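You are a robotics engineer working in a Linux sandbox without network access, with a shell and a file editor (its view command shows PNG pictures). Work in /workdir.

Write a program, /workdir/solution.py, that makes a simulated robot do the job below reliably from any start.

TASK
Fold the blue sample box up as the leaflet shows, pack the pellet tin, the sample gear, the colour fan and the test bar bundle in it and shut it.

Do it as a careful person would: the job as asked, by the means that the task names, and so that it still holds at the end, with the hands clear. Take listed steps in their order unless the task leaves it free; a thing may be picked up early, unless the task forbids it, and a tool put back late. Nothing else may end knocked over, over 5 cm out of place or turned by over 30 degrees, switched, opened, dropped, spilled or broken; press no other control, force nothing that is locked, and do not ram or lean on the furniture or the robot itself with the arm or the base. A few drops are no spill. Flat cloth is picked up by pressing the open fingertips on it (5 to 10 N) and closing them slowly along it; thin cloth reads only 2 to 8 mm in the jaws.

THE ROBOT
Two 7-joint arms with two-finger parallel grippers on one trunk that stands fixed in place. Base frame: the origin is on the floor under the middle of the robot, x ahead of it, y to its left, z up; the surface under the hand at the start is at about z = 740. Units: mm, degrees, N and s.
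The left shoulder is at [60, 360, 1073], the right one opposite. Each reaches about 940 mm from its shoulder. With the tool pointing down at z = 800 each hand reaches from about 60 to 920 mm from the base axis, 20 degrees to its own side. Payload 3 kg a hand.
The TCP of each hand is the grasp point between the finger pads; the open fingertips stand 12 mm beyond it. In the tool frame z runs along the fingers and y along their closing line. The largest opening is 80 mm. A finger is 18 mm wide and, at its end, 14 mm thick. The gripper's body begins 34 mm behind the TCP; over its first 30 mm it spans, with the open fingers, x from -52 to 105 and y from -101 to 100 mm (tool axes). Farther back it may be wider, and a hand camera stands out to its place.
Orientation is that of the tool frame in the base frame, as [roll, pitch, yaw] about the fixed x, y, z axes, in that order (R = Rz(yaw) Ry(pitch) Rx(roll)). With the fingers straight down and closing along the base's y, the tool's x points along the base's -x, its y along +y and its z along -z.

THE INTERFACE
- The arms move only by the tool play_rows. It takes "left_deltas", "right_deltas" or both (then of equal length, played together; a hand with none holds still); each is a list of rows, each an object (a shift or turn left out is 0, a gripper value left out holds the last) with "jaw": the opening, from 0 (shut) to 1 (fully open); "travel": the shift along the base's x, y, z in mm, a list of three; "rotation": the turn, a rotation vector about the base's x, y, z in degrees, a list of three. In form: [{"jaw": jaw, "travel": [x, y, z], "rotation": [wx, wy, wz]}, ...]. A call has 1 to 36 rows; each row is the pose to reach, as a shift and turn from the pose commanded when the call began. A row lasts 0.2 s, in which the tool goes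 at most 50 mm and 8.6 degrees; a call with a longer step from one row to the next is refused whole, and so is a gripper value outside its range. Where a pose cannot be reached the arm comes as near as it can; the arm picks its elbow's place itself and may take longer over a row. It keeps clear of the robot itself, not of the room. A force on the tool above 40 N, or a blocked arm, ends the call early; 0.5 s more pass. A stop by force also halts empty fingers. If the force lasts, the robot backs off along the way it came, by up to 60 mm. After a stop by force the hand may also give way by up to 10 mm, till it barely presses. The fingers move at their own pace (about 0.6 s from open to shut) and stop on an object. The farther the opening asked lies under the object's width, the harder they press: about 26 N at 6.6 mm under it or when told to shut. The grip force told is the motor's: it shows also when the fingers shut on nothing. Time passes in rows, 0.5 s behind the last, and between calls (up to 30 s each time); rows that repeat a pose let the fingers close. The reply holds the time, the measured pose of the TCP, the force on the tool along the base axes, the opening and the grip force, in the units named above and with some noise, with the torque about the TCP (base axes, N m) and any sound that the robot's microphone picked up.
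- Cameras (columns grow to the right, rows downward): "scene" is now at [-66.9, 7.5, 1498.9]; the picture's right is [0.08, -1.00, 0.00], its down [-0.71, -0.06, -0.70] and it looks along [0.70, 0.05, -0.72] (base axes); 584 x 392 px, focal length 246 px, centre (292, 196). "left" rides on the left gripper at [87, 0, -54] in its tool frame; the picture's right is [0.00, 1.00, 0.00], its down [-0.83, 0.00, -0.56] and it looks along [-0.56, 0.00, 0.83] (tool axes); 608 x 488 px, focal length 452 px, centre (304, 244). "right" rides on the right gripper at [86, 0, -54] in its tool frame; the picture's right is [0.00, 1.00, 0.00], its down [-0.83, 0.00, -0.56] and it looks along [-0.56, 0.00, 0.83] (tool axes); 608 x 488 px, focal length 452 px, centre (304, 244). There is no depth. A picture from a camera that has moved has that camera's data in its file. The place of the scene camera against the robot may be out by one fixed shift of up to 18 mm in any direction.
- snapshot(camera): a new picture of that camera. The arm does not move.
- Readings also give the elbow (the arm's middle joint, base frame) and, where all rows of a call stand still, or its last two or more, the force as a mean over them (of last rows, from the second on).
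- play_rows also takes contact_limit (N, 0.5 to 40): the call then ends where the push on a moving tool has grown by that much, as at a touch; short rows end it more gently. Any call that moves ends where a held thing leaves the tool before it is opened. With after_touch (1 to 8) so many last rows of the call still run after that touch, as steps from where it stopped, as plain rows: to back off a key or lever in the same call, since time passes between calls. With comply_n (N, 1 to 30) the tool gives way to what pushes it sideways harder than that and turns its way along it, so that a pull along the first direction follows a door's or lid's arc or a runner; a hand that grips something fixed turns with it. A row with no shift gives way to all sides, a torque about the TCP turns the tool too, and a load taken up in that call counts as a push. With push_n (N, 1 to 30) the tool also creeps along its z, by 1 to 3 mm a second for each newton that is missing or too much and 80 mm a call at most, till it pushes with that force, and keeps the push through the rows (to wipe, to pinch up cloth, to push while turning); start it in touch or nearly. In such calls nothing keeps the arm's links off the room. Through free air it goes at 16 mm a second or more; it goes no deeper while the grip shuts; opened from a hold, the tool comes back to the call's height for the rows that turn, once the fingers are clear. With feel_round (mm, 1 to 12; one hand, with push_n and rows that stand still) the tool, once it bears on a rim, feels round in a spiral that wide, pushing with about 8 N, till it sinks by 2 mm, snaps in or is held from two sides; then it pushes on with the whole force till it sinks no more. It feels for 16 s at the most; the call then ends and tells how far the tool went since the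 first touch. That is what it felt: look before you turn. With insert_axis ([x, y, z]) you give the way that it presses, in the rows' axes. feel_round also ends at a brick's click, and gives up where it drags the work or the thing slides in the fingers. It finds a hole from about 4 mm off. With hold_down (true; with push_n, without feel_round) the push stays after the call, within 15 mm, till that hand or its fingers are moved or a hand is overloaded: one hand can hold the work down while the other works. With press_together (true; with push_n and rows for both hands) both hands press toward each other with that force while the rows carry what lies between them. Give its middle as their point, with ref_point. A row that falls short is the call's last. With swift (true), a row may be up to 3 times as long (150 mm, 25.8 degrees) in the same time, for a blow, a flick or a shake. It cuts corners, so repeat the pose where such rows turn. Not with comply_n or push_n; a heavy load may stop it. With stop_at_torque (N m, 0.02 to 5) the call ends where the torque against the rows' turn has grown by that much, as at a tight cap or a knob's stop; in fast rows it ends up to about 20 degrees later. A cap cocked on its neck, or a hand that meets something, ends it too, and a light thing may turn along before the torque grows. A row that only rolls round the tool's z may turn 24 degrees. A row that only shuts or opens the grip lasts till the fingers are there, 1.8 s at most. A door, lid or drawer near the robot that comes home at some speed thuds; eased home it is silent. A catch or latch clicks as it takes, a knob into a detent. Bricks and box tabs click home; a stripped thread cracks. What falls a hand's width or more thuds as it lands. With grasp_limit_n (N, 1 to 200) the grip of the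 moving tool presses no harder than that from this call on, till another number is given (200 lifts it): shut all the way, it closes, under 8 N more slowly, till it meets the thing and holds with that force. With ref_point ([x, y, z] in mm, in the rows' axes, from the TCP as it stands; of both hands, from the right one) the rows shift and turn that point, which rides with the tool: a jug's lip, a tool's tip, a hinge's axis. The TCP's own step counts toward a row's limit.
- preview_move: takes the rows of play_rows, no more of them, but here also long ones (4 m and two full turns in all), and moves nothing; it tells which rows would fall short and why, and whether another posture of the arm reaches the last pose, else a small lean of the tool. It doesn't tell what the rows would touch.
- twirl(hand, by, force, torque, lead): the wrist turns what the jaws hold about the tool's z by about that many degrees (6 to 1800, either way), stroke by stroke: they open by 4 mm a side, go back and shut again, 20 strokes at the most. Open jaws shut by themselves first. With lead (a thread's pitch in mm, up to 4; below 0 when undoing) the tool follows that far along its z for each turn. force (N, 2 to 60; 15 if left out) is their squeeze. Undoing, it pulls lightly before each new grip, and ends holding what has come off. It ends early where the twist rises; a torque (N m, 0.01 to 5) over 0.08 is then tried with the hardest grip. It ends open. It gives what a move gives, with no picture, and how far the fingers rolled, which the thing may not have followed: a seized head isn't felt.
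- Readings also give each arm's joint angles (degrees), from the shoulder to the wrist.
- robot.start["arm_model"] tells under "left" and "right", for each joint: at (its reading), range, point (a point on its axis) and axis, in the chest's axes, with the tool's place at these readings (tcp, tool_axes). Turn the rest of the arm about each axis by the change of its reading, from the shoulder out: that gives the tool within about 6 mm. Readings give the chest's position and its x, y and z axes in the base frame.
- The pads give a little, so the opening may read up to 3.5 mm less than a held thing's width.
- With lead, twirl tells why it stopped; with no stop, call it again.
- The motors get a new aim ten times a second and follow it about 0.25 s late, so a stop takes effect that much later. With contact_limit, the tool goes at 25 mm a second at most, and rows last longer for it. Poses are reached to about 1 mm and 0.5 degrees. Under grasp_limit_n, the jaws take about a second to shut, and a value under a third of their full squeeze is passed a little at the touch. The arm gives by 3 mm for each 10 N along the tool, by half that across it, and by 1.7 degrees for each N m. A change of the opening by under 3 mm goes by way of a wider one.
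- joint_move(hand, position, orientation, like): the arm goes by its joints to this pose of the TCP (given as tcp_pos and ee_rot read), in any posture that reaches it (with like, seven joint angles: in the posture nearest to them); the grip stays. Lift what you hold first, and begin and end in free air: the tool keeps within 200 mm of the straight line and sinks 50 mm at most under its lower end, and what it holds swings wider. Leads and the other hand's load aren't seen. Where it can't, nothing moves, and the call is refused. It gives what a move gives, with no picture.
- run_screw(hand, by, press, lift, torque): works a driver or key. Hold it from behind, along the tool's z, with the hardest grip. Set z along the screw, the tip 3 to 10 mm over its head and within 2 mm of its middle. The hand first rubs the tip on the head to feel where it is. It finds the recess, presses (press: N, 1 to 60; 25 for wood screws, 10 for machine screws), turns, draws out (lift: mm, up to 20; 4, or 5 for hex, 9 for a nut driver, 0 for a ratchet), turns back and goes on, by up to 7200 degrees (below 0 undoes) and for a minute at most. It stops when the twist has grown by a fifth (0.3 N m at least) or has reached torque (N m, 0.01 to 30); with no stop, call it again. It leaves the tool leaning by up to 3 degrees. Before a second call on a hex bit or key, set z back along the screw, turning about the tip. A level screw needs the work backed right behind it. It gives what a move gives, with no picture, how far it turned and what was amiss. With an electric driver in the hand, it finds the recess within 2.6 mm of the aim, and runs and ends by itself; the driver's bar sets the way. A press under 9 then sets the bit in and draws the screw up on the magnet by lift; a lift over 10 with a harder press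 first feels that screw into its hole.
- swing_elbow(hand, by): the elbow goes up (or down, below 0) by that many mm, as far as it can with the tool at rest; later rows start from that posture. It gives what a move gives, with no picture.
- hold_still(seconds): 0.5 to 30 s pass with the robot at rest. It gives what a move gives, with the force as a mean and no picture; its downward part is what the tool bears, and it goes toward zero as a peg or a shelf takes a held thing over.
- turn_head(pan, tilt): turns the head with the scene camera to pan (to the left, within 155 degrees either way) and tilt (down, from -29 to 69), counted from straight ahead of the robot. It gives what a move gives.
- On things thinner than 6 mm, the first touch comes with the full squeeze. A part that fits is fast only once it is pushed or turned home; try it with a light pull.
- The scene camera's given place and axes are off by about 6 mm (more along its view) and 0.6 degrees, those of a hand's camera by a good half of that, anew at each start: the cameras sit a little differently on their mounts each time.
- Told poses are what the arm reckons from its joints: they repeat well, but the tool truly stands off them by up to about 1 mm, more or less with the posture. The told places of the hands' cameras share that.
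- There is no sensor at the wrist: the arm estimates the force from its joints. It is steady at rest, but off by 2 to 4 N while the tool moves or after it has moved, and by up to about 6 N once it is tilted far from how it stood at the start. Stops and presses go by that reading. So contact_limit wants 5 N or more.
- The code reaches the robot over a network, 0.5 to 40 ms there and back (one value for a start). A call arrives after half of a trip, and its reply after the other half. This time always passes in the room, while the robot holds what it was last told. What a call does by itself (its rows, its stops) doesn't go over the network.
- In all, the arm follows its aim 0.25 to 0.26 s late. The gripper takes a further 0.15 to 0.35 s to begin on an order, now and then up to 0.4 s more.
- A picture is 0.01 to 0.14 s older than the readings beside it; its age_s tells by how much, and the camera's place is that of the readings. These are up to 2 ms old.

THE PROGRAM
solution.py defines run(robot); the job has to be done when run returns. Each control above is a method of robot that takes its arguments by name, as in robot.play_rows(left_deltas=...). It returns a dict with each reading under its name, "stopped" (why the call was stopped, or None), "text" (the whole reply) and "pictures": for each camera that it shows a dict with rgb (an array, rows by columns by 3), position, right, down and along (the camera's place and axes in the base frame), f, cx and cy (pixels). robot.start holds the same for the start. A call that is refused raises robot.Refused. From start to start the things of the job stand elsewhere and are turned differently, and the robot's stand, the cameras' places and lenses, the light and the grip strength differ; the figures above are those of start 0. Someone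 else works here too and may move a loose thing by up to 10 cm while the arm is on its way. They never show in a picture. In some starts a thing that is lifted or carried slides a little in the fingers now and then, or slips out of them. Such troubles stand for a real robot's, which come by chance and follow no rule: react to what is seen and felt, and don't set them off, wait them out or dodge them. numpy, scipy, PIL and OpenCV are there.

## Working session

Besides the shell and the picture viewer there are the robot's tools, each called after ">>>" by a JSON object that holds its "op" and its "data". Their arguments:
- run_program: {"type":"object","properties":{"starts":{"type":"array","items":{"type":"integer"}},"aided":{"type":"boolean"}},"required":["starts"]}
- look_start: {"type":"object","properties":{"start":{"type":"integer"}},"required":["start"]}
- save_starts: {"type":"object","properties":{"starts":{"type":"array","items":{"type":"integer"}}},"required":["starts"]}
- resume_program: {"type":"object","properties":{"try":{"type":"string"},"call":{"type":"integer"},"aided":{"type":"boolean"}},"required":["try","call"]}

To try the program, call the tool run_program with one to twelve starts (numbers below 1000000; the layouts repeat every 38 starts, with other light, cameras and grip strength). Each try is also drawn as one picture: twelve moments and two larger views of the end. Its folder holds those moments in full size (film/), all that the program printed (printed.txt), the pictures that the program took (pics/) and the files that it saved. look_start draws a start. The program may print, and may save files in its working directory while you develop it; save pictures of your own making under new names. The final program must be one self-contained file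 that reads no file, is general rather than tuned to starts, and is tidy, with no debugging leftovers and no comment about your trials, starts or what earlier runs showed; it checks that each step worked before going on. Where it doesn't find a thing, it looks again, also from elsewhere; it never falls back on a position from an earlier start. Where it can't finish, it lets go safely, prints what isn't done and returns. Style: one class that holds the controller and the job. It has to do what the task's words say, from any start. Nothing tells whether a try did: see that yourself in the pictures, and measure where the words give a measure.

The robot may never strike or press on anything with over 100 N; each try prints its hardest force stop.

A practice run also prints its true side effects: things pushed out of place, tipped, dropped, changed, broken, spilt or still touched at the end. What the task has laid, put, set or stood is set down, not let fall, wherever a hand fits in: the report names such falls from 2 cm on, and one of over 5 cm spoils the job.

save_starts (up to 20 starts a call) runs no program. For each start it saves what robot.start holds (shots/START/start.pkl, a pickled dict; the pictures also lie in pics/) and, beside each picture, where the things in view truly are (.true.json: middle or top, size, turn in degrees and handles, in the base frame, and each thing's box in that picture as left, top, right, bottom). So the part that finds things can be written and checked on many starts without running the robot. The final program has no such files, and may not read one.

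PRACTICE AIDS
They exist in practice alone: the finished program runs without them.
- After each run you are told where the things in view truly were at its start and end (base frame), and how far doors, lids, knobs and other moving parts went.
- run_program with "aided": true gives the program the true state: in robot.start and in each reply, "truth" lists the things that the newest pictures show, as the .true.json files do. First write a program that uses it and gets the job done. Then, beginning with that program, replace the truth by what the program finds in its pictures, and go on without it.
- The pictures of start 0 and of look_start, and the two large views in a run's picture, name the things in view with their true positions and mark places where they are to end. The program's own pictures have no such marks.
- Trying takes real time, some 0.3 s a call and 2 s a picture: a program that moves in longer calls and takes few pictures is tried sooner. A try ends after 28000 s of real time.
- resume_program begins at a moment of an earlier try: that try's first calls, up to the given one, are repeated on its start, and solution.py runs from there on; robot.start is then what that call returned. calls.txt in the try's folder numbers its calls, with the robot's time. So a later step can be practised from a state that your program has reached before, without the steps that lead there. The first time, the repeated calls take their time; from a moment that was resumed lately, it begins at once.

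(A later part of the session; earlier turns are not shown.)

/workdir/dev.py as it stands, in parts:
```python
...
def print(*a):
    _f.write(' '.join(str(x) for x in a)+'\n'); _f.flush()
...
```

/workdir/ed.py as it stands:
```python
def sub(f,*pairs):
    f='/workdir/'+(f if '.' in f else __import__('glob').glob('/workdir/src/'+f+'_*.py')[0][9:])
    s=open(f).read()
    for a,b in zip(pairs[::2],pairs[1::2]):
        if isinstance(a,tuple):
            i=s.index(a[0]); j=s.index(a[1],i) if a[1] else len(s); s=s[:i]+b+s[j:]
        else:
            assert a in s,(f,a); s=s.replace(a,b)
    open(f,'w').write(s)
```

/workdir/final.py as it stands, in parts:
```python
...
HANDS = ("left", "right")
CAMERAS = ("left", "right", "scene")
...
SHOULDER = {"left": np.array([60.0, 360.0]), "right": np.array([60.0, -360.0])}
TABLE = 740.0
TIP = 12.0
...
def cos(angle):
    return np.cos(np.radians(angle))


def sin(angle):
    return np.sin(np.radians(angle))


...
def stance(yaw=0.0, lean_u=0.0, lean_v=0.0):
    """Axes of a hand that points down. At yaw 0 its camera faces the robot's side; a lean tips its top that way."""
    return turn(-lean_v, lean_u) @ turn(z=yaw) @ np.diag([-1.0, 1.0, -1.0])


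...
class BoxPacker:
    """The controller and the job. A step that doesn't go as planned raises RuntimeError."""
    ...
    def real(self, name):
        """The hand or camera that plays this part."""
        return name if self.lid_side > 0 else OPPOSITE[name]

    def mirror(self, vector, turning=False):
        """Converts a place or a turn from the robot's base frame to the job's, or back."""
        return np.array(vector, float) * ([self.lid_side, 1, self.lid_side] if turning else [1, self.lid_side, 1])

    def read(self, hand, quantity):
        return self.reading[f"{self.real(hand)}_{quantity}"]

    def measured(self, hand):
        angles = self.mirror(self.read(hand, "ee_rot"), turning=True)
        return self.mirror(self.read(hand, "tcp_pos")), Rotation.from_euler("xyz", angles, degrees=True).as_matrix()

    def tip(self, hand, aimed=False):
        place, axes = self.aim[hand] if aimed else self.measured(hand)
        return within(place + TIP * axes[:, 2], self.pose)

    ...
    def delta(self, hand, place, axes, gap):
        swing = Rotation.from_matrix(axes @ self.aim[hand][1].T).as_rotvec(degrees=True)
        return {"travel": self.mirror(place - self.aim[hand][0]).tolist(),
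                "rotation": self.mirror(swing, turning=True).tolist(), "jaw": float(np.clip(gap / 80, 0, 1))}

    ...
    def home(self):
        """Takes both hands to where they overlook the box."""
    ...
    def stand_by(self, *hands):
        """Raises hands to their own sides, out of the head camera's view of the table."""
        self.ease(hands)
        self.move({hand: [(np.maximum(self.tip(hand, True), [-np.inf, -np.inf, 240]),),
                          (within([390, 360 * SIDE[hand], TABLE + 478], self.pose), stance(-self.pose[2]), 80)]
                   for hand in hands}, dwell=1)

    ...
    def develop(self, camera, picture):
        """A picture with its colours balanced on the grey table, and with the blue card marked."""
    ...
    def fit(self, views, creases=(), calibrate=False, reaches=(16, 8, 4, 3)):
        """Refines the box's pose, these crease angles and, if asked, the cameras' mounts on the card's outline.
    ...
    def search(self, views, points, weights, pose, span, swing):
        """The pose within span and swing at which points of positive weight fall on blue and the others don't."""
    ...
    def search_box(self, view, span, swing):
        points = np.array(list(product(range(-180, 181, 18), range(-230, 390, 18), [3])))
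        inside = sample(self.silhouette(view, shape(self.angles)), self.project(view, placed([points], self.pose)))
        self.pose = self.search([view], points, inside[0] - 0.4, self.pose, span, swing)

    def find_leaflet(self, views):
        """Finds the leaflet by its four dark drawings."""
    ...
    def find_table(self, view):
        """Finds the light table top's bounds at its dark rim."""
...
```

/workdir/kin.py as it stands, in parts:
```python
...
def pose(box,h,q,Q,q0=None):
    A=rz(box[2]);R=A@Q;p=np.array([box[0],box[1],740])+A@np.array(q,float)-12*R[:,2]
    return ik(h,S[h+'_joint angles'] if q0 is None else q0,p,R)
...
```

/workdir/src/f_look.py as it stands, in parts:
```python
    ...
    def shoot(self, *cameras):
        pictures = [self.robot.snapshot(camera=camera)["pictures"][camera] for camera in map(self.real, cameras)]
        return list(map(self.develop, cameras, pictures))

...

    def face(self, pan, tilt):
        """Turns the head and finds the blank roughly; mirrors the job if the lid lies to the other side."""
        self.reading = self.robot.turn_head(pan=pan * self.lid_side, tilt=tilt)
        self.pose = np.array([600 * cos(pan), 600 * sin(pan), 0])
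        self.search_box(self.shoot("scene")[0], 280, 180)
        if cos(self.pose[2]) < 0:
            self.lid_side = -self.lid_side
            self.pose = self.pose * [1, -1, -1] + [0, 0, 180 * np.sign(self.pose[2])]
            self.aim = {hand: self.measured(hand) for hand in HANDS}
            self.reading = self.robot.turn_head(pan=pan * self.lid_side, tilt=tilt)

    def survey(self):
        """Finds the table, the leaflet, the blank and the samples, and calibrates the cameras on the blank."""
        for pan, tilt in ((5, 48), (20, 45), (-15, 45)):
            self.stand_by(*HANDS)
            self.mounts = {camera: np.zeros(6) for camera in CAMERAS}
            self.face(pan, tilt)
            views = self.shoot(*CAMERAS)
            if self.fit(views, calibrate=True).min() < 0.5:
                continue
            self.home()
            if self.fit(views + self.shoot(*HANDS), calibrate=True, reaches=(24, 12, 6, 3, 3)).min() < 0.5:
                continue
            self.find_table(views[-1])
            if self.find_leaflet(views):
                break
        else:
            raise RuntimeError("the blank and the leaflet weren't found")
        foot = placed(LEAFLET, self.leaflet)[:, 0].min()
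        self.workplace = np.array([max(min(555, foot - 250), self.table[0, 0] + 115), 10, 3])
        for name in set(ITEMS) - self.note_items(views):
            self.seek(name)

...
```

```bash
cd /workdir && cat > t16.py <<'EOF'
import os; os.environ['OMP_NUM_THREADS']=os.environ['OPENBLAS_NUM_THREADS']='1'
import glob,json,time,sys,pickle,numpy as np,cv2
cv2.setNumThreads(1)
from PIL import Image
from multiprocessing import Pool
import final as F
np.set_printoptions(precision=2,suppress=True)
class R: start=pickle.load(open('shots/0/start.pkl','rb'))
def load(p):
    d=json.load(open(p[:-4]+'.json')); d={k:np.array(v) if isinstance(v,list) else v for k,v in d.items()}
    d['rgb']=np.array(Image.open(p).convert('RGB')); return d
def one(p):
    d=p[:-13]; P={'left':load(d+'003_left.png'),'right':load(d+'004_right.png'),'scene':load(p)}; out=[]
    for side in (1,-1):
        t=time.time(); b=F.BoxPacker(R); b.lid_side=side
        v=[b.develop(c,P[b.real(c)]) for c in F.CAMERAS]
        b.pose=b.mirror([598,52,0]); b.search_box(v[-1],280,60)
        s=b.fit(v,calibrate=True)
        out.append(f"| {b.pose.round()} {s} {time.time()-t:.0f}s")
        if s.min()>.5:
            b.find_table(v[-1]); ok=b.find_leaflet(v); out.append(f"{ok}"+(f" {b.table.ravel().round()} {b.leaflet.round()}" if side<0 else ''))
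    return p.split('/')[1][9:],*out
if __name__=='__main__':
    seen={}
    for p in sorted(glob.glob('runs/0[67]*/pics/005_scene.png')): seen[int(p.split('/')[1].split('start')[1].split('_')[0])%38]=p
    for r in Pool(3).map(one,[seen[k] for k in sorted(seen)]): print(*r)
EOF
nproc; python t16.py
```

```text
2
76 | [618.  34.  16.] [0.92 0.85] 3s True | [ 568. -179.  -18.] [0.41 0.34] 3s
77 | [583. -46. -10.] [0.97 0.9 ] 3s True | [ 613. -101.   12.] [0.31 0.4 ] 3s
78 | [ 653. -115.   22.] [0.9  0.96] 3s True | [585. -21. -25.] [0.34 0.41] 3s
79 | [680. -82.   5.] [0.96 0.96] 3s True | [673. -69.  -2.] [0.39 0.41] 3s
80 | [ 539. -137.    4.] [0.96 0.91] 3s True | [529. -15.  -6.] [0.33 0.51] 3s
81 | [677.  53.  12.] [0.97 0.93] 3s True | [ 653. -201.  -12.] [0.45 0.4 ] 3s
82 | [542. -67.   3.] [0.92 0.88] 3s True | [547. -83.  -3.] [0.32 0.39] 3s
83 | [618. -88.   1.] [0.97 0.9 ] 3s True | [615. -62.  -4.] [0.36 0.41] 3s
84 | [714. -84.  26.] [0.92 0.97] 3s True | [659. -58. -26.] [0.3 0.4] 3s
85 | [684. -87.  24.] [0.85 0.96] 3s True | [629. -53. -24.] [0.35 0.39] 3s
86 | [582.  98. -14.] [0.98 0.84] 3s True | [ 628. -241.   17.] [0.51 0.33] 3s
87 | [589.  10.  31.] [0.95 0.96] 3s True | [ 504. -140.  -33.] [0.41 0.42] 4s
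88 | [561.  22.   7.] [0.93 0.85] 3s True | [ 540. -169.  -10.] [0.39 0.31] 4s
89 | [609.  15.  30.] [0.91 0.9 ] 3s True | [ 542. -154.  -30.] [0.41 0.38] 3s
90 | [560.  29.  16.] [0.96 0.83] 3s True | [ 530. -180.  -16.] [0.45 0.37] 4s
91 | [618.  29.  10.] [0.97 0.96] 3s True | [ 596. -176.   -8.] [0.48 0.3 ] 4s
92 | [506. 163.  -7.] [0.98 0.84] 4s True | [ 533. -313.    7.] [0.72 0.32] 3s
93 | [688.  27. -13.] [0.97 0.92] 3s True | [ 722. -174.   10.] [0.43 0.38] 3s
94 | [699.  99.  13.] [0.98 0.93] 3s True | [ 669. -247.  -10.] [0.4  0.36] 3s
95 | [497. -17.  29.] [0.95 0.88] 3s True | [ 416. -111.  -32.] [0.44 0.48] 3s
20 | [535. -48.  22.] [0.96 0.91] 3s True | [470. -88. -25.] [0.36 0.47] 3s
21 | [564. -92.  27.] [0.95 0.94] 3s True | [486. -41. -26.] [0.41 0.55] 4s
22 | [656. -36.  18.] [0.93 0.93] 3s True | [ 608. -106.  -21.] [0.39 0.43] 3s
23 | [596. 137.   7.] [0.98 0.81] 3s True | [ 570. -283.  -10.] [0.51 0.31] 3s
24 | [455.  83.  12.] [0.96 0.81] 3s True | [ 418. -227.  -16.] [0.44 0.46] 3s
25 | [536. -60. -29.] [0.97 0.81] 3s True | [615. -67.  30.] [0.34 0.42] 3s
26 | [649. -29. -27.] [0.97 0.86] 3s True | [ 717. -105.   28.] [0.4  0.35] 3s
27 | [ 692. -108.   -4.] [0.96 0.96] 3s True | [705. -44.   1.] [0.4  0.44] 3s
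28 | [532. -16.  -5.] [0.97 0.89] 3s True | [ 544. -130.    7.] [0.38 0.31] 3s
29 | [662. 109.  -6.] [0.98 0.91] 3s True | [ 686. -257.    9.] [0.49 0.31] 3s
30 | [574. -89.  -9.] [0.97 0.9 ] 3s True | [599. -61.  11.] [0.3 0.4] 3s
31 | [670. -34.  31.] [0.91 0.96] 3s True | [582. -96. -33.] [0.46 0.43] 3s
32 | [ 621. -141.   15.] [0.96 0.94] 3s True | [585.  -6. -12.] [0.36 0.38] 3s
33 | [653.   7. -11.] [0.97 0.95] 3s True | [ 679. -154.   13.] [0.39 0.37] 3s
34 | [503. -27. -10.] [0.97 0.84] 3s True | [ 543. -116.   11.] [0.37 0.35] 3s
35 | [547. -39.  -4.] [0.97 0.88] 3s True | [ 561. -109.    6.] [0.33 0.38] 4s
36 | [603.  83.   9.] [0.98 0.93] 3s True | [ 576. -232.  -11.] [0.45 0.37] 2s
37 | [ 565. -193.  -20.] [0.46 0.32] 2s | [624.  54.  18.] [0.93 0.91] 2s True [ 430. -600. 1130.  703.] [829.  88.  15.]
```

```bash
cd /workdir && python - <<'EOF'
from ed import sub
sub('f', ('    def face(self, pan, tilt):', '            self.home()\n            if self.fit(views + '), '''    def survey(self):
        """Finds the table, the leaflet, the blank and the samples, and calibrates the cameras on the blank."""
        for (pan, tilt), side in product(((5, 48), (20, 45), (-15, 45)), (1, -1)):
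            self.stand_by(*HANDS)
            self.lid_side = side
            self.reading = self.robot.turn_head(pan=pan * side, tilt=tilt)
            self.aim = {hand: self.measured(hand) for hand in HANDS}
            views = self.shoot(*CAMERAS)
            self.mounts = {camera: np.zeros(6) for camera in CAMERAS}
            self.pose = np.array([600 * cos(pan), 600 * sin(pan), 0])
            self.search_box(views[-1], 280, 70)
            if self.fit(views, calibrate=True).min() < 0.6:
                continue
''')
EOF
./b.sh; cp final.py solution.py; sed -n 1,50p src/f_look.py; python - <<'EOF'
import json
for t in json.load(open('/workdir/shots/37/pics/000_scene.true.json')):
    if isinstance(t,dict) and 'box' not in t.get('name',''): print(t)
EOF
```

```text
    # Looking

    def shoot(self, *cameras):
        pictures = [self.robot.snapshot(camera=camera)["pictures"][camera] for camera in map(self.real, cameras)]
        return list(map(self.develop, cameras, pictures))

    def note_items(self, views):
        """Updates the places of the samples that these pictures show; gives their names."""
        seen = set()
        for name in ITEMS:
            around = (self.items[name], 150) if name in self.items else (self.table.mean(0), 700)
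            found = [pose for view in views if (pose := self.detect(view, name, *around)) is not None]
            if name in self.items:
                found.sort(key=lambda pose: np.linalg.norm((pose - around[0])[:2]))
            if found:
                self.items[name] = found[0]
                seen.add(name)
        return seen

    def survey(self):
        """Finds the table, the leaflet, the blank and the samples, and calibrates the cameras on the blank."""
        for (pan, tilt), side in product(((5, 48), (20, 45), (-15, 45)), (1, -1)):
            self.stand_by(*HANDS)
            self.lid_side = side
            self.reading = self.robot.turn_head(pan=pan * side, tilt=tilt)
            self.aim = {hand: self.measured(hand) for hand in HANDS}
            views = self.shoot(*CAMERAS)
            self.mounts = {camera: np.zeros(6) for camera in CAMERAS}
            self.pose = np.array([600 * cos(pan), 600 * sin(pan), 0])
            self.search_box(views[-1], 280, 70)
            if self.fit(views, calibrate=True).min() < 0.6:
                continue
            self.home()
            if self.fit(views + self.shoot(*HANDS), calibrate=True, reaches=(24, 12, 6, 3, 3)).min() < 0.5:
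                continue
            self.find_table(views[-1])
            if self.find_leaflet(views):
                break
        else:
            raise RuntimeError("the blank and the leaflet weren't found")
        foot = placed(LEAFLET, self.leaflet)[:, 0].min()
        self.workplace = np.array([max(min(555, foot - 250), self.table[0, 0] + 115), 10, 3])
        for name in set(ITEMS) - self.note_items(views):
            self.seek(name)

    def seek(self, name):
        """Looks for a sample over the whole table, from one place after another."""
        self.items.pop(name, None)
        self.stand_by(*HANDS)
        for x, y, z in ((390, 360, 478), (330, 220, 380), (330, 520, 380), (620, 480, 380), (620, 220, 380)):
```

>>> {"op": "run_program", "data": {"starts": [37,75,113,96]}}

```text
start 37: the program ran to its end; ended at 822 s after 390 calls; force stops 0; side effects: none; picture: runs/081_start37/film.png
truly, at the start (base frame, mm): blue sample box middle [625.0, -54.0, 741.0], turned 162.0 degrees; pellet tin middle [603.0, -493.0, 749.0], turned 17.0 degrees; blue sample box inside top [625.0, -56.0, 743.0], turned 162.0 degrees; sample gear middle [713.0, -422.0, 748.0], turned 20.0 degrees; colour fan middle [509.0, 266.0, 748.0], turned -90.0 degrees; test bar bundle middle [694.0, 308.0, 748.0], turned 171.0 degrees; blue sample box left lid wing middle [659.0, -299.0, 741.0], turned to 0.0 degrees (shut 90.0, open 0.0); blue sample box lid middle [558.0, -263.0, 741.0], turned to 0.0 degrees (shut 90.0, open 0.0); blue sample box lid flap middle [527.0, -361.0, 741.0], turned to 0.0 degrees (shut 90.0, open 0.0); blue sample box left back ear middle [702.0, -196.0, 741.0], turned to 0.0 degrees (shut 90.0, open 0.0); blue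 sample box back wall middle [591.0, -161.0, 741.0], turned to 0.0 degrees (shut 90.0, open 0.0); blue sample box right front ear middle [548.0, 88.0, 741.0], turned to -0.0 degrees (shut 90.0, open 0.0); blue sample box right lid wing middle [455.0, -234.0, 741.0], turned to 0.0 degrees (shut 90.0, open 0.0); blue sample box inner wall middle [677.0, 107.0, 741.0], turned to 0.0 degrees (shut 90.0, open 0.0); blue sample box wall top middle [668.0, 80.0, 741.0], turned to -0.0 degrees (shut 90.0, open 0.0); blue sample box front wall middle [659.0, 53.0, 741.0], turned to -0.0 degrees (shut 90.0, open 0.0)
truly, at the end (base frame, mm): 
truly, parts that move: blue sample box left lid wing turns from 90 (shut) to 0 (open) degrees: 0 at the start, -0.1 to 162.8 on the way, 96.9 at the end; blue sample box lid turns from 90 (shut) to 0 (open) degrees: 0 at the start, -0.5 to 94.6 on the way, 94.6 at the end; blue sample box lid flap turns from 90 (shut) to 0 (open) degrees: 0 at the start, 0 to 104.6 on the way, 85.2 at the end; blue sample box left back ear turns from 90 (shut) to 0 (open) degrees: 0 at the start, -51.6 to 158 on the way, 90 at the end; blue sample box back wall turns from 90 (shut) to 0 (open) degrees: 0 at the start, -1.4 to 90.6 on the way, 87.7 at the end; blue sample box right front ear turns from 90 (shut) to 0 (open) degrees: -0 at the start, -53.1 to 156.8 on the way, 89.6 at the end; blue sample box right lid wing turns from 90 (shut) to 0 (open) degrees: 0 at the start, -0.2 to 160.2 on the way, 95.3 at the end; blue sample box inner wall turns from 90 (shut) to 0 (open) degrees: 0 at the start, 0 to 110.1 on the way, 90.2 at the end
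Interrupted: the sample gear wasn't where it had been seen
The box is folded, packed and shut.

start 75: the program ran to its end; ended at 828 s after 394 calls; force stops 0; side effects: none; picture: runs/081_start75/film.png
truly, at the start (base frame, mm): blue sample box middle [625.0, -54.0, 741.0], turned 162.0 degrees; pellet tin middle [603.0, -493.0, 749.0], turned 17.0 degrees; blue sample box inside top [625.0, -56.0, 743.0], turned 162.0 degrees; sample gear middle [713.0, -422.0, 748.0], turned 20.0 degrees; colour fan middle [509.0, 266.0, 748.0], turned -90.0 degrees; test bar bundle middle [694.0, 308.0, 748.0], turned 171.0 degrees; blue sample box right front ear middle [548.0, 88.0, 741.0], turned to -0.0 degrees (shut 90.0, open 0.0); blue sample box right lid wing middle [455.0, -234.0, 741.0], turned to 0.0 degrees (shut 90.0, open 0.0); blue sample box wall top middle [668.0, 80.0, 741.0], turned to -0.0 degrees (shut 90.0, open 0.0); blue sample box lid flap middle [527.0, -361.0, 741.0], turned to 0.0 degrees (shut 90.0, open 0.0); blue sample box inner wall middle [677.0, 107.0, 741.0], turned to 0.0 degrees (shut 90.0, open 0.0); blue sample box front wall middle [659.0, 53.0, 741.0], turned to -0.0 degrees (shut 90.0, open 0.0); blue sample box lid middle [558.0, -263.0, 741.0], turned to 0.0 degrees (shut 90.0, open 0.0); blue sample box right side middle [513.0, -19.0, 741.0], turned to -0.0 degrees (shut 90.0, open 0.0); blue sample box right back ear middle [480.0, -125.0, 741.0], turned to 0.0 degrees (shut 90.0, open 0.0); blue sample box back wall middle [591.0, -161.0, 741.0], turned to 0.0 degrees (shut 90.0, open 0.0)
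truly, at the end (base frame, mm): 
truly, parts that move: blue sample box right front ear turns from 90 (shut) to 0 (open) degrees: -0 at the start, -52.1 to 157 on the way, 89.6 at the end; blue sample box right lid wing turns from 90 (shut) to 0 (open) degrees: 0 at the start, -0.2 to 159.9 on the way, 94.8 at the end; blue sample box wall top turns from 90 (shut) to 0 (open) degrees: -0 at the start, -0.1 to 99.8 on the way, 89.5 at the end; blue sample box lid flap turns from 90 (shut) to 0 (open) degrees: 0 at the start, 0 to 103.5 on the way, 85.1 at the end; blue sample box inner wall turns from 90 (shut) to 0 (open) degrees: 0 at the start, 0 to 107.7 on the way, 89.7 at the end; blue sample box front wall turns from 90 (shut) to 0 (open) degrees: -0 at the start, -0 to 90.5 on the way, 89.4 at the end; blue sample box lid turns from 90 (shut) to 0 (open) degrees: 0 at the start, -0.3 to 94.6 on the way, 94.6 at the end; blue sample box right side turns from 90 (shut) to 0 (open) degrees: -0 at the start, -0.1 to 154.3 on the way, 89.7 at the end
Interrupted: the colour fan wasn't where it had been seen
The box is folded, packed and shut.

start 113: the program ran to its end; ended at 802 s after 374 calls; force stops 0; side effects: none; picture: runs/081_start113/film.png
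truly, at the start (base frame, mm): blue sample box middle [625.0, -54.0, 741.0], turned 162.0 degrees; pellet tin middle [603.0, -493.0, 749.0], turned 17.0 degrees; blue sample box inside top [625.0, -56.0, 743.0], turned 162.0 degrees; sample gear middle [713.0, -422.0, 748.0], turned 20.0 degrees; colour fan middle [509.0, 266.0, 748.0], turned -90.0 degrees; test bar bundle middle [694.0, 308.0, 748.0], turned 171.0 degrees; blue sample box inner wall middle [677.0, 107.0, 741.0], turned to 0.0 degrees (shut 90.0, open 0.0); blue sample box wall top middle [668.0, 80.0, 741.0], turned to -0.0 degrees (shut 90.0, open 0.0); blue sample box front wall middle [659.0, 53.0, 741.0], turned to -0.0 degrees (shut 90.0, open 0.0); blue sample box right front ear middle [548.0, 88.0, 741.0], turned to -0.0 degrees (shut 90.0, open 0.0); blue sample box lid middle [558.0, -263.0, 741.0], turned to 0.0 degrees (shut 90.0, open 0.0); blue sample box lid flap middle [527.0, -361.0, 741.0], turned to 0.0 degrees (shut 90.0, open 0.0); blue sample box right lid wing middle [455.0, -234.0, 741.0], turned to 0.0 degrees (shut 90.0, open 0.0); blue sample box left front ear middle [771.0, 17.0, 741.0], turned to -0.0 degrees (shut 90.0, open 0.0); blue sample box left lid wing middle [659.0, -299.0, 741.0], turned to 0.0 degrees (shut 90.0, open 0.0); blue sample box back wall middle [591.0, -161.0, 741.0], turned to 0.0 degrees (shut 90.0, open 0.0)
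truly, at the end (base frame, mm): 
truly, parts that move: blue sample box inner wall turns from 90 (shut) to 0 (open) degrees: 0 at the start, 0 to 112.1 on the way, 90.6 at the end; blue sample box wall top turns from 90 (shut) to 0 (open) degrees: -0 at the start, -0.1 to 98.6 on the way, 88.7 at the end; blue sample box front wall turns from 90 (shut) to 0 (open) degrees: -0 at the start, -0 to 90.5 on the way, 89.4 at the end; blue sample box right front ear turns from 90 (shut) to 0 (open) degrees: -0 at the start, -53 to 156.8 on the way, 89.6 at the end; blue sample box lid turns from 90 (shut) to 0 (open) degrees: 0 at the start, -0.4 to 94.6 on the way, 94.6 at the end; blue sample box lid flap turns from 90 (shut) to 0 (open) degrees: 0 at the start, 0 to 104.3 on the way, 85.1 at the end; blue sample box right lid wing turns from 90 (shut) to 0 (open) degrees: 0 at the start, -0.3 to 161.1 on the way, 95.8 at the end; blue sample box left front ear turns from 90 (shut) to 0 (open) degrees: -0 at the start, -56.1 to 151.9 on the way, 89.6 at the end
The box is folded, packed and shut.

start 96: the program ran to its end; ended at 104 s after 58 calls; force stops 0; side effects: none; picture: runs/081_start96/film.png
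truly, at the start (base frame, mm): blue sample box middle [528.0, -47.0, 741.0], turned 22.0 degrees; pellet tin middle [401.0, -338.0, 749.0], turned -4.0 degrees; blue sample box inside top [528.0, -45.0, 743.0], turned 22.0 degrees; sample gear middle [726.0, -288.0, 748.0], turned 17.0 degrees; colour fan middle [470.0, 399.0, 748.0], turned -13.0 degrees; test bar bundle middle [556.0, 316.0, 748.0], turned -135.0 degrees; leaflet middle [809.0, 132.0, 873.0], turned -88.0 degrees; blue sample box right lid wing middle [545.0, 199.0, 741.0], turned to 0.0 degrees (shut 90.0, open 0.0); blue sample box left front ear middle [461.0, -195.0, 741.0], turned to -0.0 degrees (shut 90.0, open 0.0); blue sample box right back ear middle [595.0, 100.0, 741.0], turned to 0.0 degrees (shut 90.0, open 0.0); blue sample box inner wall middle [591.0, -204.0, 741.0], turned to 0.0 degrees (shut 90.0, open 0.0); blue sample box wall top middle [581.0, -178.0, 741.0], turned to -0.0 degrees (shut 90.0, open 0.0); blue sample box front wall middle [570.0, -151.0, 741.0], turned to -0.0 degrees (shut 90.0, open 0.0); blue sample box lid middle [447.0, 157.0, 741.0], turned to 0.0 degrees (shut 90.0, open 0.0); blue sample box lid flap middle [409.0, 252.0, 741.0], turned to 0.0 degrees (shut 90.0, open 0.0); blue sample box left side middle [419.0, -91.0, 741.0], turned to 0.0 degrees (shut 90.0, open 0.0)
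truly, at the end (base frame, mm): blue sample box middle [455.0, 7.0, 742.0], turned 4.0 degrees; pellet tin middle [401.0, -338.0, 749.0], turned -4.0 degrees; blue sample box inside top [455.0, 8.0, 743.0], turned 4.0 degrees; sample gear middle [726.0, -288.0, 748.0], turned 17.0 degrees; test bar bundle middle [682.0, 481.0, 748.0], turned -153.0 degrees; blue sample box lid flap middle [433.0, 327.0, 742.0], turned to 0.1 degrees (shut 90.0, open 0.0); blue sample box left lid wing middle [333.0, 221.0, 742.0], turned to 0.1 degrees (shut 90.0, open 0.0); blue sample box right front ear middle [580.0, -97.0, 742.0], turned to 0.6 degrees (shut 90.0, open 0.0); blue sample box lid middle [440.0, 225.0, 741.0], turned to -0.0 degrees (shut 90.0, open 0.0); blue sample box inner wall middle [467.0, -163.0, 742.0], turned to 0.1 degrees (shut 90.0, open 0.0); blue sample box wall top middle [465.0, -134.0, 742.0], turned to -0.0 degrees (shut 90.0, open 0.0); blue sample box front wall middle [463.0, -105.0, 742.0], turned to -0.0 degrees (shut 90.0, open 0.0); blue sample box right side middle [572.0, 15.0, 742.0], turned to 0.0 degrees (shut 90.0, open 0.0); blue sample box left back ear middle [331.0, 110.0, 742.0], turned to 0.0 degrees (shut 90.0, open 0.0); blue sample box right lid wing middle [546.0, 236.0, 742.0], turned to 0.0 degrees (shut 90.0, open 0.0); blue sample box back wall middle [447.0, 119.0, 742.0], turned to 0.0 degrees (shut 90.0, open 0.0)
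truly, parts that move: blue sample box right lid wing turns from 90 (shut) to 0 (open) degrees: 0 at the start, 0 to 0 on the way, 0 at the end; blue sample box left front ear turns from 90 (shut) to 0 (open) degrees: -0 at the start, -0 to -0 on the way, 0 at the end; blue sample box right back ear turns from 90 (shut) to 0 (open) degrees: 0 at the start, 0 to 0 on the way, 0 at the end; blue sample box inner wall turns from 90 (shut) to 0 (open) degrees: 0 at the start, 0 to 0.1 on the way, 0.1 at the end; blue sample box wall top turns from 90 (shut) to 0 (open) degrees: -0 at the start, -0 to 0.1 on the way, -0 at the end; blue sample box front wall turns from 90 (shut) to 0 (open) degrees: -0 at the start, -0 to -0 on the way, -0 at the end; blue sample box lid turns from 90 (shut) to 0 (open) degrees: 0 at the start, 0 to 0 on the way, -0 at the end; blue sample box lid flap turns from 90 (shut) to 0 (open) degrees: 0 at the start, 0 to 0.1 on the way, 0.1 at the end
Interrupted: out of reach
Stopped: out of reach. Not done: moving the blank, folding the near side, folding the far side, folding the front ears, folding the back ears, raising the front wall, locking the front wall, folding the near wing, folding the far wing, folding the flap, folding the back wall, packing the pellet tin, packing the sample gear, packing the colour fan, packing the test bar bundle, packing what is missing, shutting the lid.
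Interrupted: out of reach
```

```bash
cd /workdir && cp final.py final_081.py; tail -22 runs/081_start96/calls.txt | cut -c1-330; ls runs/081_start96 runs/081_start96/film
```

```text
37 66.7 s play_rows
38 68.1 s play_rows
39 69.6 s play_rows
40 72.8 s play_rows
41 73.7 s play_rows
42 75.4 s play_rows
43 76.8 s play_rows
44 76.8 s snapshot
45 83.6 s play_rows
46 84.8 s joint_move
47 84.9 s snapshot
48 84.9 s snapshot
49 85.0 s snapshot
50 91.0 s play_rows
51 92.7 s play_rows
52 94.4 s play_rows
53 96.2 s play_rows
54 97.7 s play_rows
55 101.4 s play_rows
56 102.7 s play_rows
57 103.4 s play_rows
58 104.1 s play_rows
runs/081_start96:
calls.txt
film
film.png
pics
printed.txt
solution.py

runs/081_start96/film:
00_0s.png
01_11s.png
02_22s.png
03_33s.png
04_39s.png
05_55s.png
06_62s.png
07_74s.png
08_84s.png
09_91s.png
10_96s.png
11_104s.png
```

View /workdir/runs/081_start96/film.png

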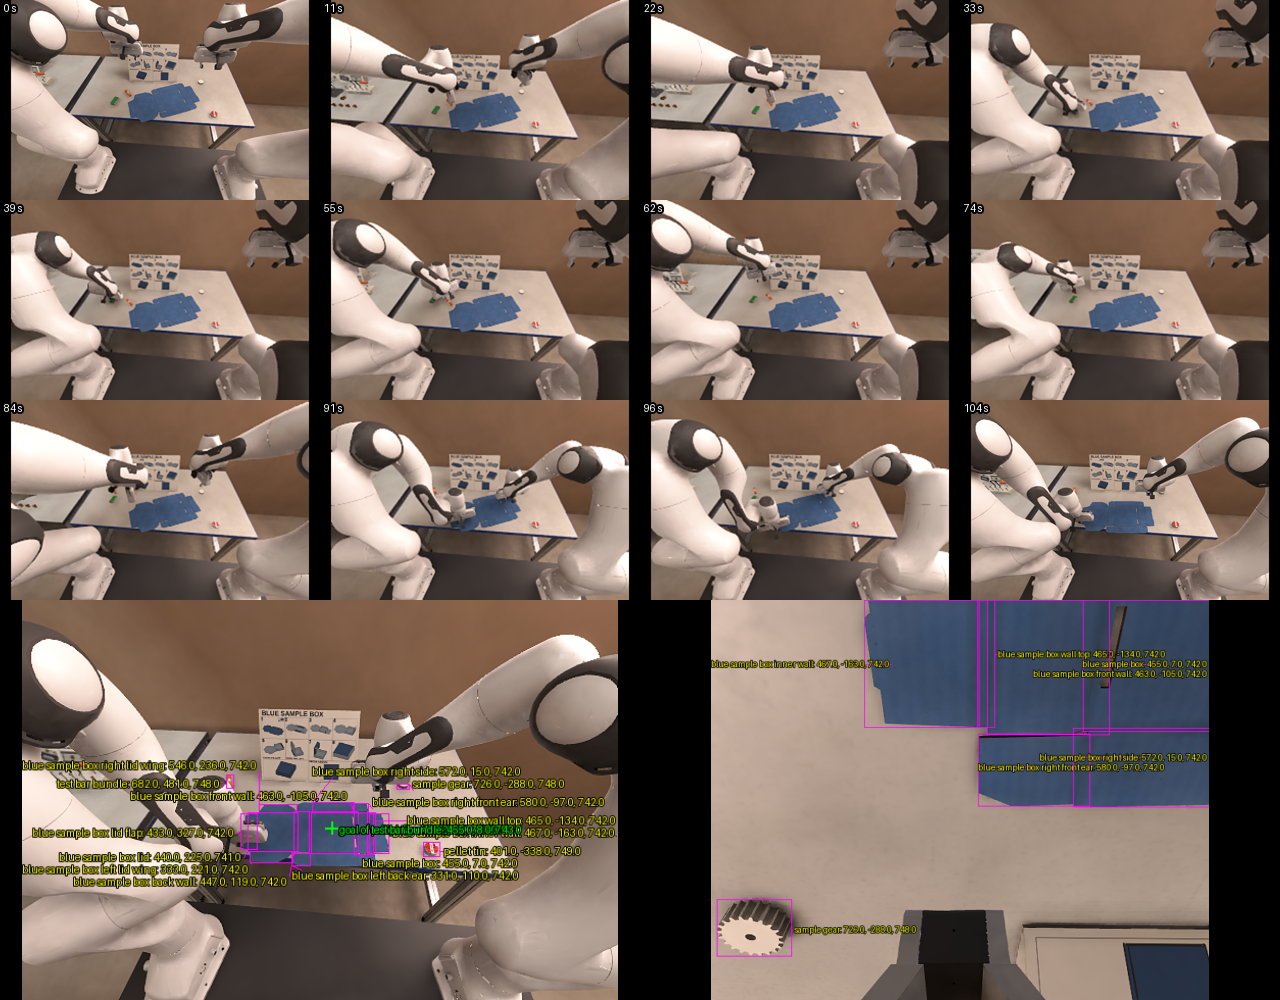

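```bash
cd /workdir && cat > x5.py <<'EOF'

def run(robot):
    b=BoxPacker(robot); b.pose=np.array([455,7,4.])
    print(robot.start['text'])
    print(robot.preview_move(left_deltas=[{'travel':[0,0,z]} for z in range(20,241,20)])['text'][:900])
    try: b.home()
    except RuntimeError as e: print(e)
    print(b.reading['text'])
EOF
cat final.py x5.py > solution.py
```

```text
(no output)
```

>>> {"op": "resume_program", "data": {"try": "081_start96", "call": 55}}

```text
start 96: the program ran to its end; ended at 103 s after 2 calls; force stops 0; side effects: none; picture: runs/082_start96/film.png
truly, at the start (base frame, mm): blue sample box middle [528.0, -47.0, 741.0], turned 22.0 degrees; pellet tin middle [401.0, -338.0, 749.0], turned -4.0 degrees; blue sample box inside top [528.0, -45.0, 743.0], turned 22.0 degrees; sample gear middle [726.0, -288.0, 748.0], turned 17.0 degrees; colour fan middle [470.0, 399.0, 748.0], turned -13.0 degrees; test bar bundle middle [556.0, 316.0, 748.0], turned -135.0 degrees; leaflet middle [809.0, 132.0, 873.0], turned -88.0 degrees; blue sample box right lid wing middle [545.0, 199.0, 741.0], turned to 0.0 degrees (shut 90.0, open 0.0); blue sample box left front ear middle [461.0, -195.0, 741.0], turned to -0.0 degrees (shut 90.0, open 0.0); blue sample box right back ear middle [595.0, 100.0, 741.0], turned to 0.0 degrees (shut 90.0, open 0.0); blue sample box inner wall middle [591.0, -204.0, 741.0], turned to 0.0 degrees (shut 90.0, open 0.0); blue sample box wall top middle [581.0, -178.0, 741.0], turned to -0.0 degrees (shut 90.0, open 0.0); blue sample box front wall middle [570.0, -151.0, 741.0], turned to -0.0 degrees (shut 90.0, open 0.0); blue sample box lid middle [447.0, 157.0, 741.0], turned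 to 0.0 degrees (shut 90.0, open 0.0); blue sample box lid flap middle [409.0, 252.0, 741.0], turned to 0.0 degrees (shut 90.0, open 0.0); blue sample box left side middle [419.0, -91.0, 741.0], turned to 0.0 degrees (shut 90.0, open 0.0)
truly, at the end (base frame, mm): blue sample box middle [456.0, 7.0, 742.0], turned 4.0 degrees; pellet tin middle [401.0, -338.0, 749.0], turned -4.0 degrees; blue sample box inside top [456.0, 8.0, 743.0], turned 4.0 degrees; sample gear middle [726.0, -288.0, 748.0], turned 17.0 degrees; test bar bundle middle [682.0, 481.0, 748.0], turned -153.0 degrees; blue sample box right front ear middle [581.0, -97.0, 742.0], turned to 1.1 degrees (shut 90.0, open 0.0); blue sample box lid flap middle [433.0, 328.0, 742.0], turned to 0.1 degrees (shut 90.0, open 0.0); blue sample box left lid wing middle [334.0, 221.0, 742.0], turned to 0.1 degrees (shut 90.0, open 0.0); blue sample box inner wall middle [468.0, -162.0, 742.0], turned to 0.1 degrees (shut 90.0, open 0.0); blue sample box wall top middle [466.0, -134.0, 742.0], turned to -0.0 degrees (shut 90.0, open 0.0); blue sample box front wall middle [464.0, -105.0, 742.0], turned to -0.0 degrees (shut 90.0, open 0.0); blue sample box lid middle [440.0, 225.0, 742.0], turned to -0.0 degrees (shut 90.0, open 0.0); blue sample box right side middle [573.0, 15.0, 742.0], turned to 0.0 degrees (shut 90.0, open 0.0); blue sample box left back ear middle [331.0, 110.0, 742.0], turned to 0.0 degrees (shut 90.0, open 0.0); blue sample box right lid wing middle [547.0, 236.0, 742.0], turned to 0.0 degrees (shut 90.0, open 0.0); blue sample box back wall middle [448.0, 119.0, 742.0], turned to 0.0 degrees (shut 90.0, open 0.0)
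truly, parts that move: blue sample box right lid wing turns from 90 (shut) to 0 (open) degrees: 0 at the start, 0 to 0 on the way, 0 at the end; blue sample box left front ear turns from 90 (shut) to 0 (open) degrees: -0 at the start, -0 to -0 on the way, 0 at the end; blue sample box right back ear turns from 90 (shut) to 0 (open) degrees: 0 at the start, 0 to 0 on the way, 0 at the end; blue sample box inner wall turns from 90 (shut) to 0 (open) degrees: 0 at the start, 0 to 0.1 on the way, 0.1 at the end; blue sample box wall top turns from 90 (shut) to 0 (open) degrees: -0 at the start, -0 to 0.1 on the way, -0 at the end; blue sample box front wall turns from 90 (shut) to 0 (open) degrees: -0 at the start, -0 to -0 on the way, -0 at the end; blue sample box lid turns from 90 (shut) to 0 (open) degrees: 0 at the start, 0 to 0 on the way, -0 at the end; blue sample box lid flap turns from 90 (shut) to 0 (open) degrees: 0 at the start, 0 to 0.1 on the way, 0.1 at the end
t: 101.4
left_tcp_pos: [342.5, 315.1, 752.6]
left_ee_rot: [-180.0, -0.1, -177.3]
left_force: [-0.7, 0.6, -0.7]
left_wrist_torque: [0.08, -0.13, 0.12]
left_gripper_width: 0.0
left_gripper_force: 24.9
left_joint angles: [-16.4, 19.6, 6.9, 160.5, -86.6, 2.3, 79.4]
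left_elbow: [239.2, 402.1, 1343.1]
right_tcp_pos: [563.9, -142.6, 753.4]
right_ee_rot: [179.8, 0.2, -176.8]
right_force: [0.0, -0.3, -1.3]
right_wrist_torque: [0.18, 0.02, -0.14]
right_gripper_width: 0.0
right_gripper_force: 25.6
right_joint angles: [6.5, 35.4, 14.4, 124.2, -21.9, 22.5, 35.5]
right_elbow: [304.1, -311.0, 1285.1]
left joints allow a turn about the tool's z of: [290.0, -40.0]
right joints allow a turn about the tool's z of: [140.0, -270.0]
chest position: [0.2, 0.0, 1072.9]
chest axes: [[1.0, 0.0, -0.0001], [0.0, 1.0, 0.0], [0.0001, 0.0, 1.0]]
head pan, tilt: [4.9, 48.1]
left hand would fall short: row 3, 4, 5, 6, 7, 8, 9, 10, 11, 12 (row 3: the arm would meet the robot's body; short by 19.0 mm and 0.0 degrees; another posture of the arm reaches the last pose)
out of reach
t: 103.0
left_tcp_pos: [343.1, 315.5, 801.6]
left_ee_rot: [179.9, -0.1, -177.1]
left_force: [2.2, -0.7, -1.1]
left_wrist_torque: [0.18, 0.24, 0.03]
left_gripper_width: 79.6
left_gripper_force: 0.0
left_joint angles: [-41.9, 2.9, 42.7, 173.7, -26.4, 4.7, 29.9]
left_elbow: [154.0, 369.0, 1386.1]
left hand out of reach, approached as far as the arm can: row 2 (row 2: joint 4 at its end (1 is at the shoulder); short by 24.0 mm and 0.0 degrees)
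right_tcp_pos: [563.0, -142.2, 825.0]
right_ee_rot: [179.8, -0.1, -176.9]
right_force: [-1.2, -0.1, -0.7]
right_wrist_torque: [0.02, -0.21, -0.04]
right_gripper_width: 79.6
right_gripper_force: 0.1
right_joint angles: [2.6, 25.3, 19.6, 127.1, -16.2, 29.9, 31.5]
right_elbow: [264.0, -323.0, 1325.0]
left joints allow a turn about the tool's z of: [0.0, -90.0]
right joints allow a turn about the tool's z of: [140.0, -270.0]
chest position: [0.4, 0.1, 1072.9]
chest axes: [[1.0, 0.0, -0.0003], [0.0, 1.0, -0.0001], [0.0003, 0.0001, 1.0]]
head pan, tilt: [4.9, 48.1]
```

```bash
cd /workdir && cat > x5.py <<'EOF'

def run(robot):
    b=BoxPacker(robot); b.pose=np.array([0,0,0.]); h='left'
    print(b.read(h,'joint angles'), b.tip(h))
    for yaw in (0,-70,-130):
      for bear in (-45,-15,20):
        line=f'yaw {yaw} bear {bear}:'
        for d in (220,250,280,310,330):
            line+=f' d{d} '
            for lean in (0,8,16,24):
                o=np.array([cos(bear),sin(bear)]); p=SHOULDER[h]+d*o
                ax=stance(yaw,*(lean*o if yaw else (lean,0)))
                rows=[b.delta(h,np.r_[p,TABLE+z]-TIP*ax[:,2],ax,80) for z in (230,190,150,110,80,40,3,40,80,110,150,190,240)]
                t=robot.preview_move(left_deltas=rows)['text']
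                m=re.search(r'joint (\d)',t)
                line+='.' if 'fall short' not in t else m.group(1) if m else 'b' if 'body' in t else '?'
        print(line)
EOF
cat final.py x5.py > solution.py
```

```text
(no output)
```

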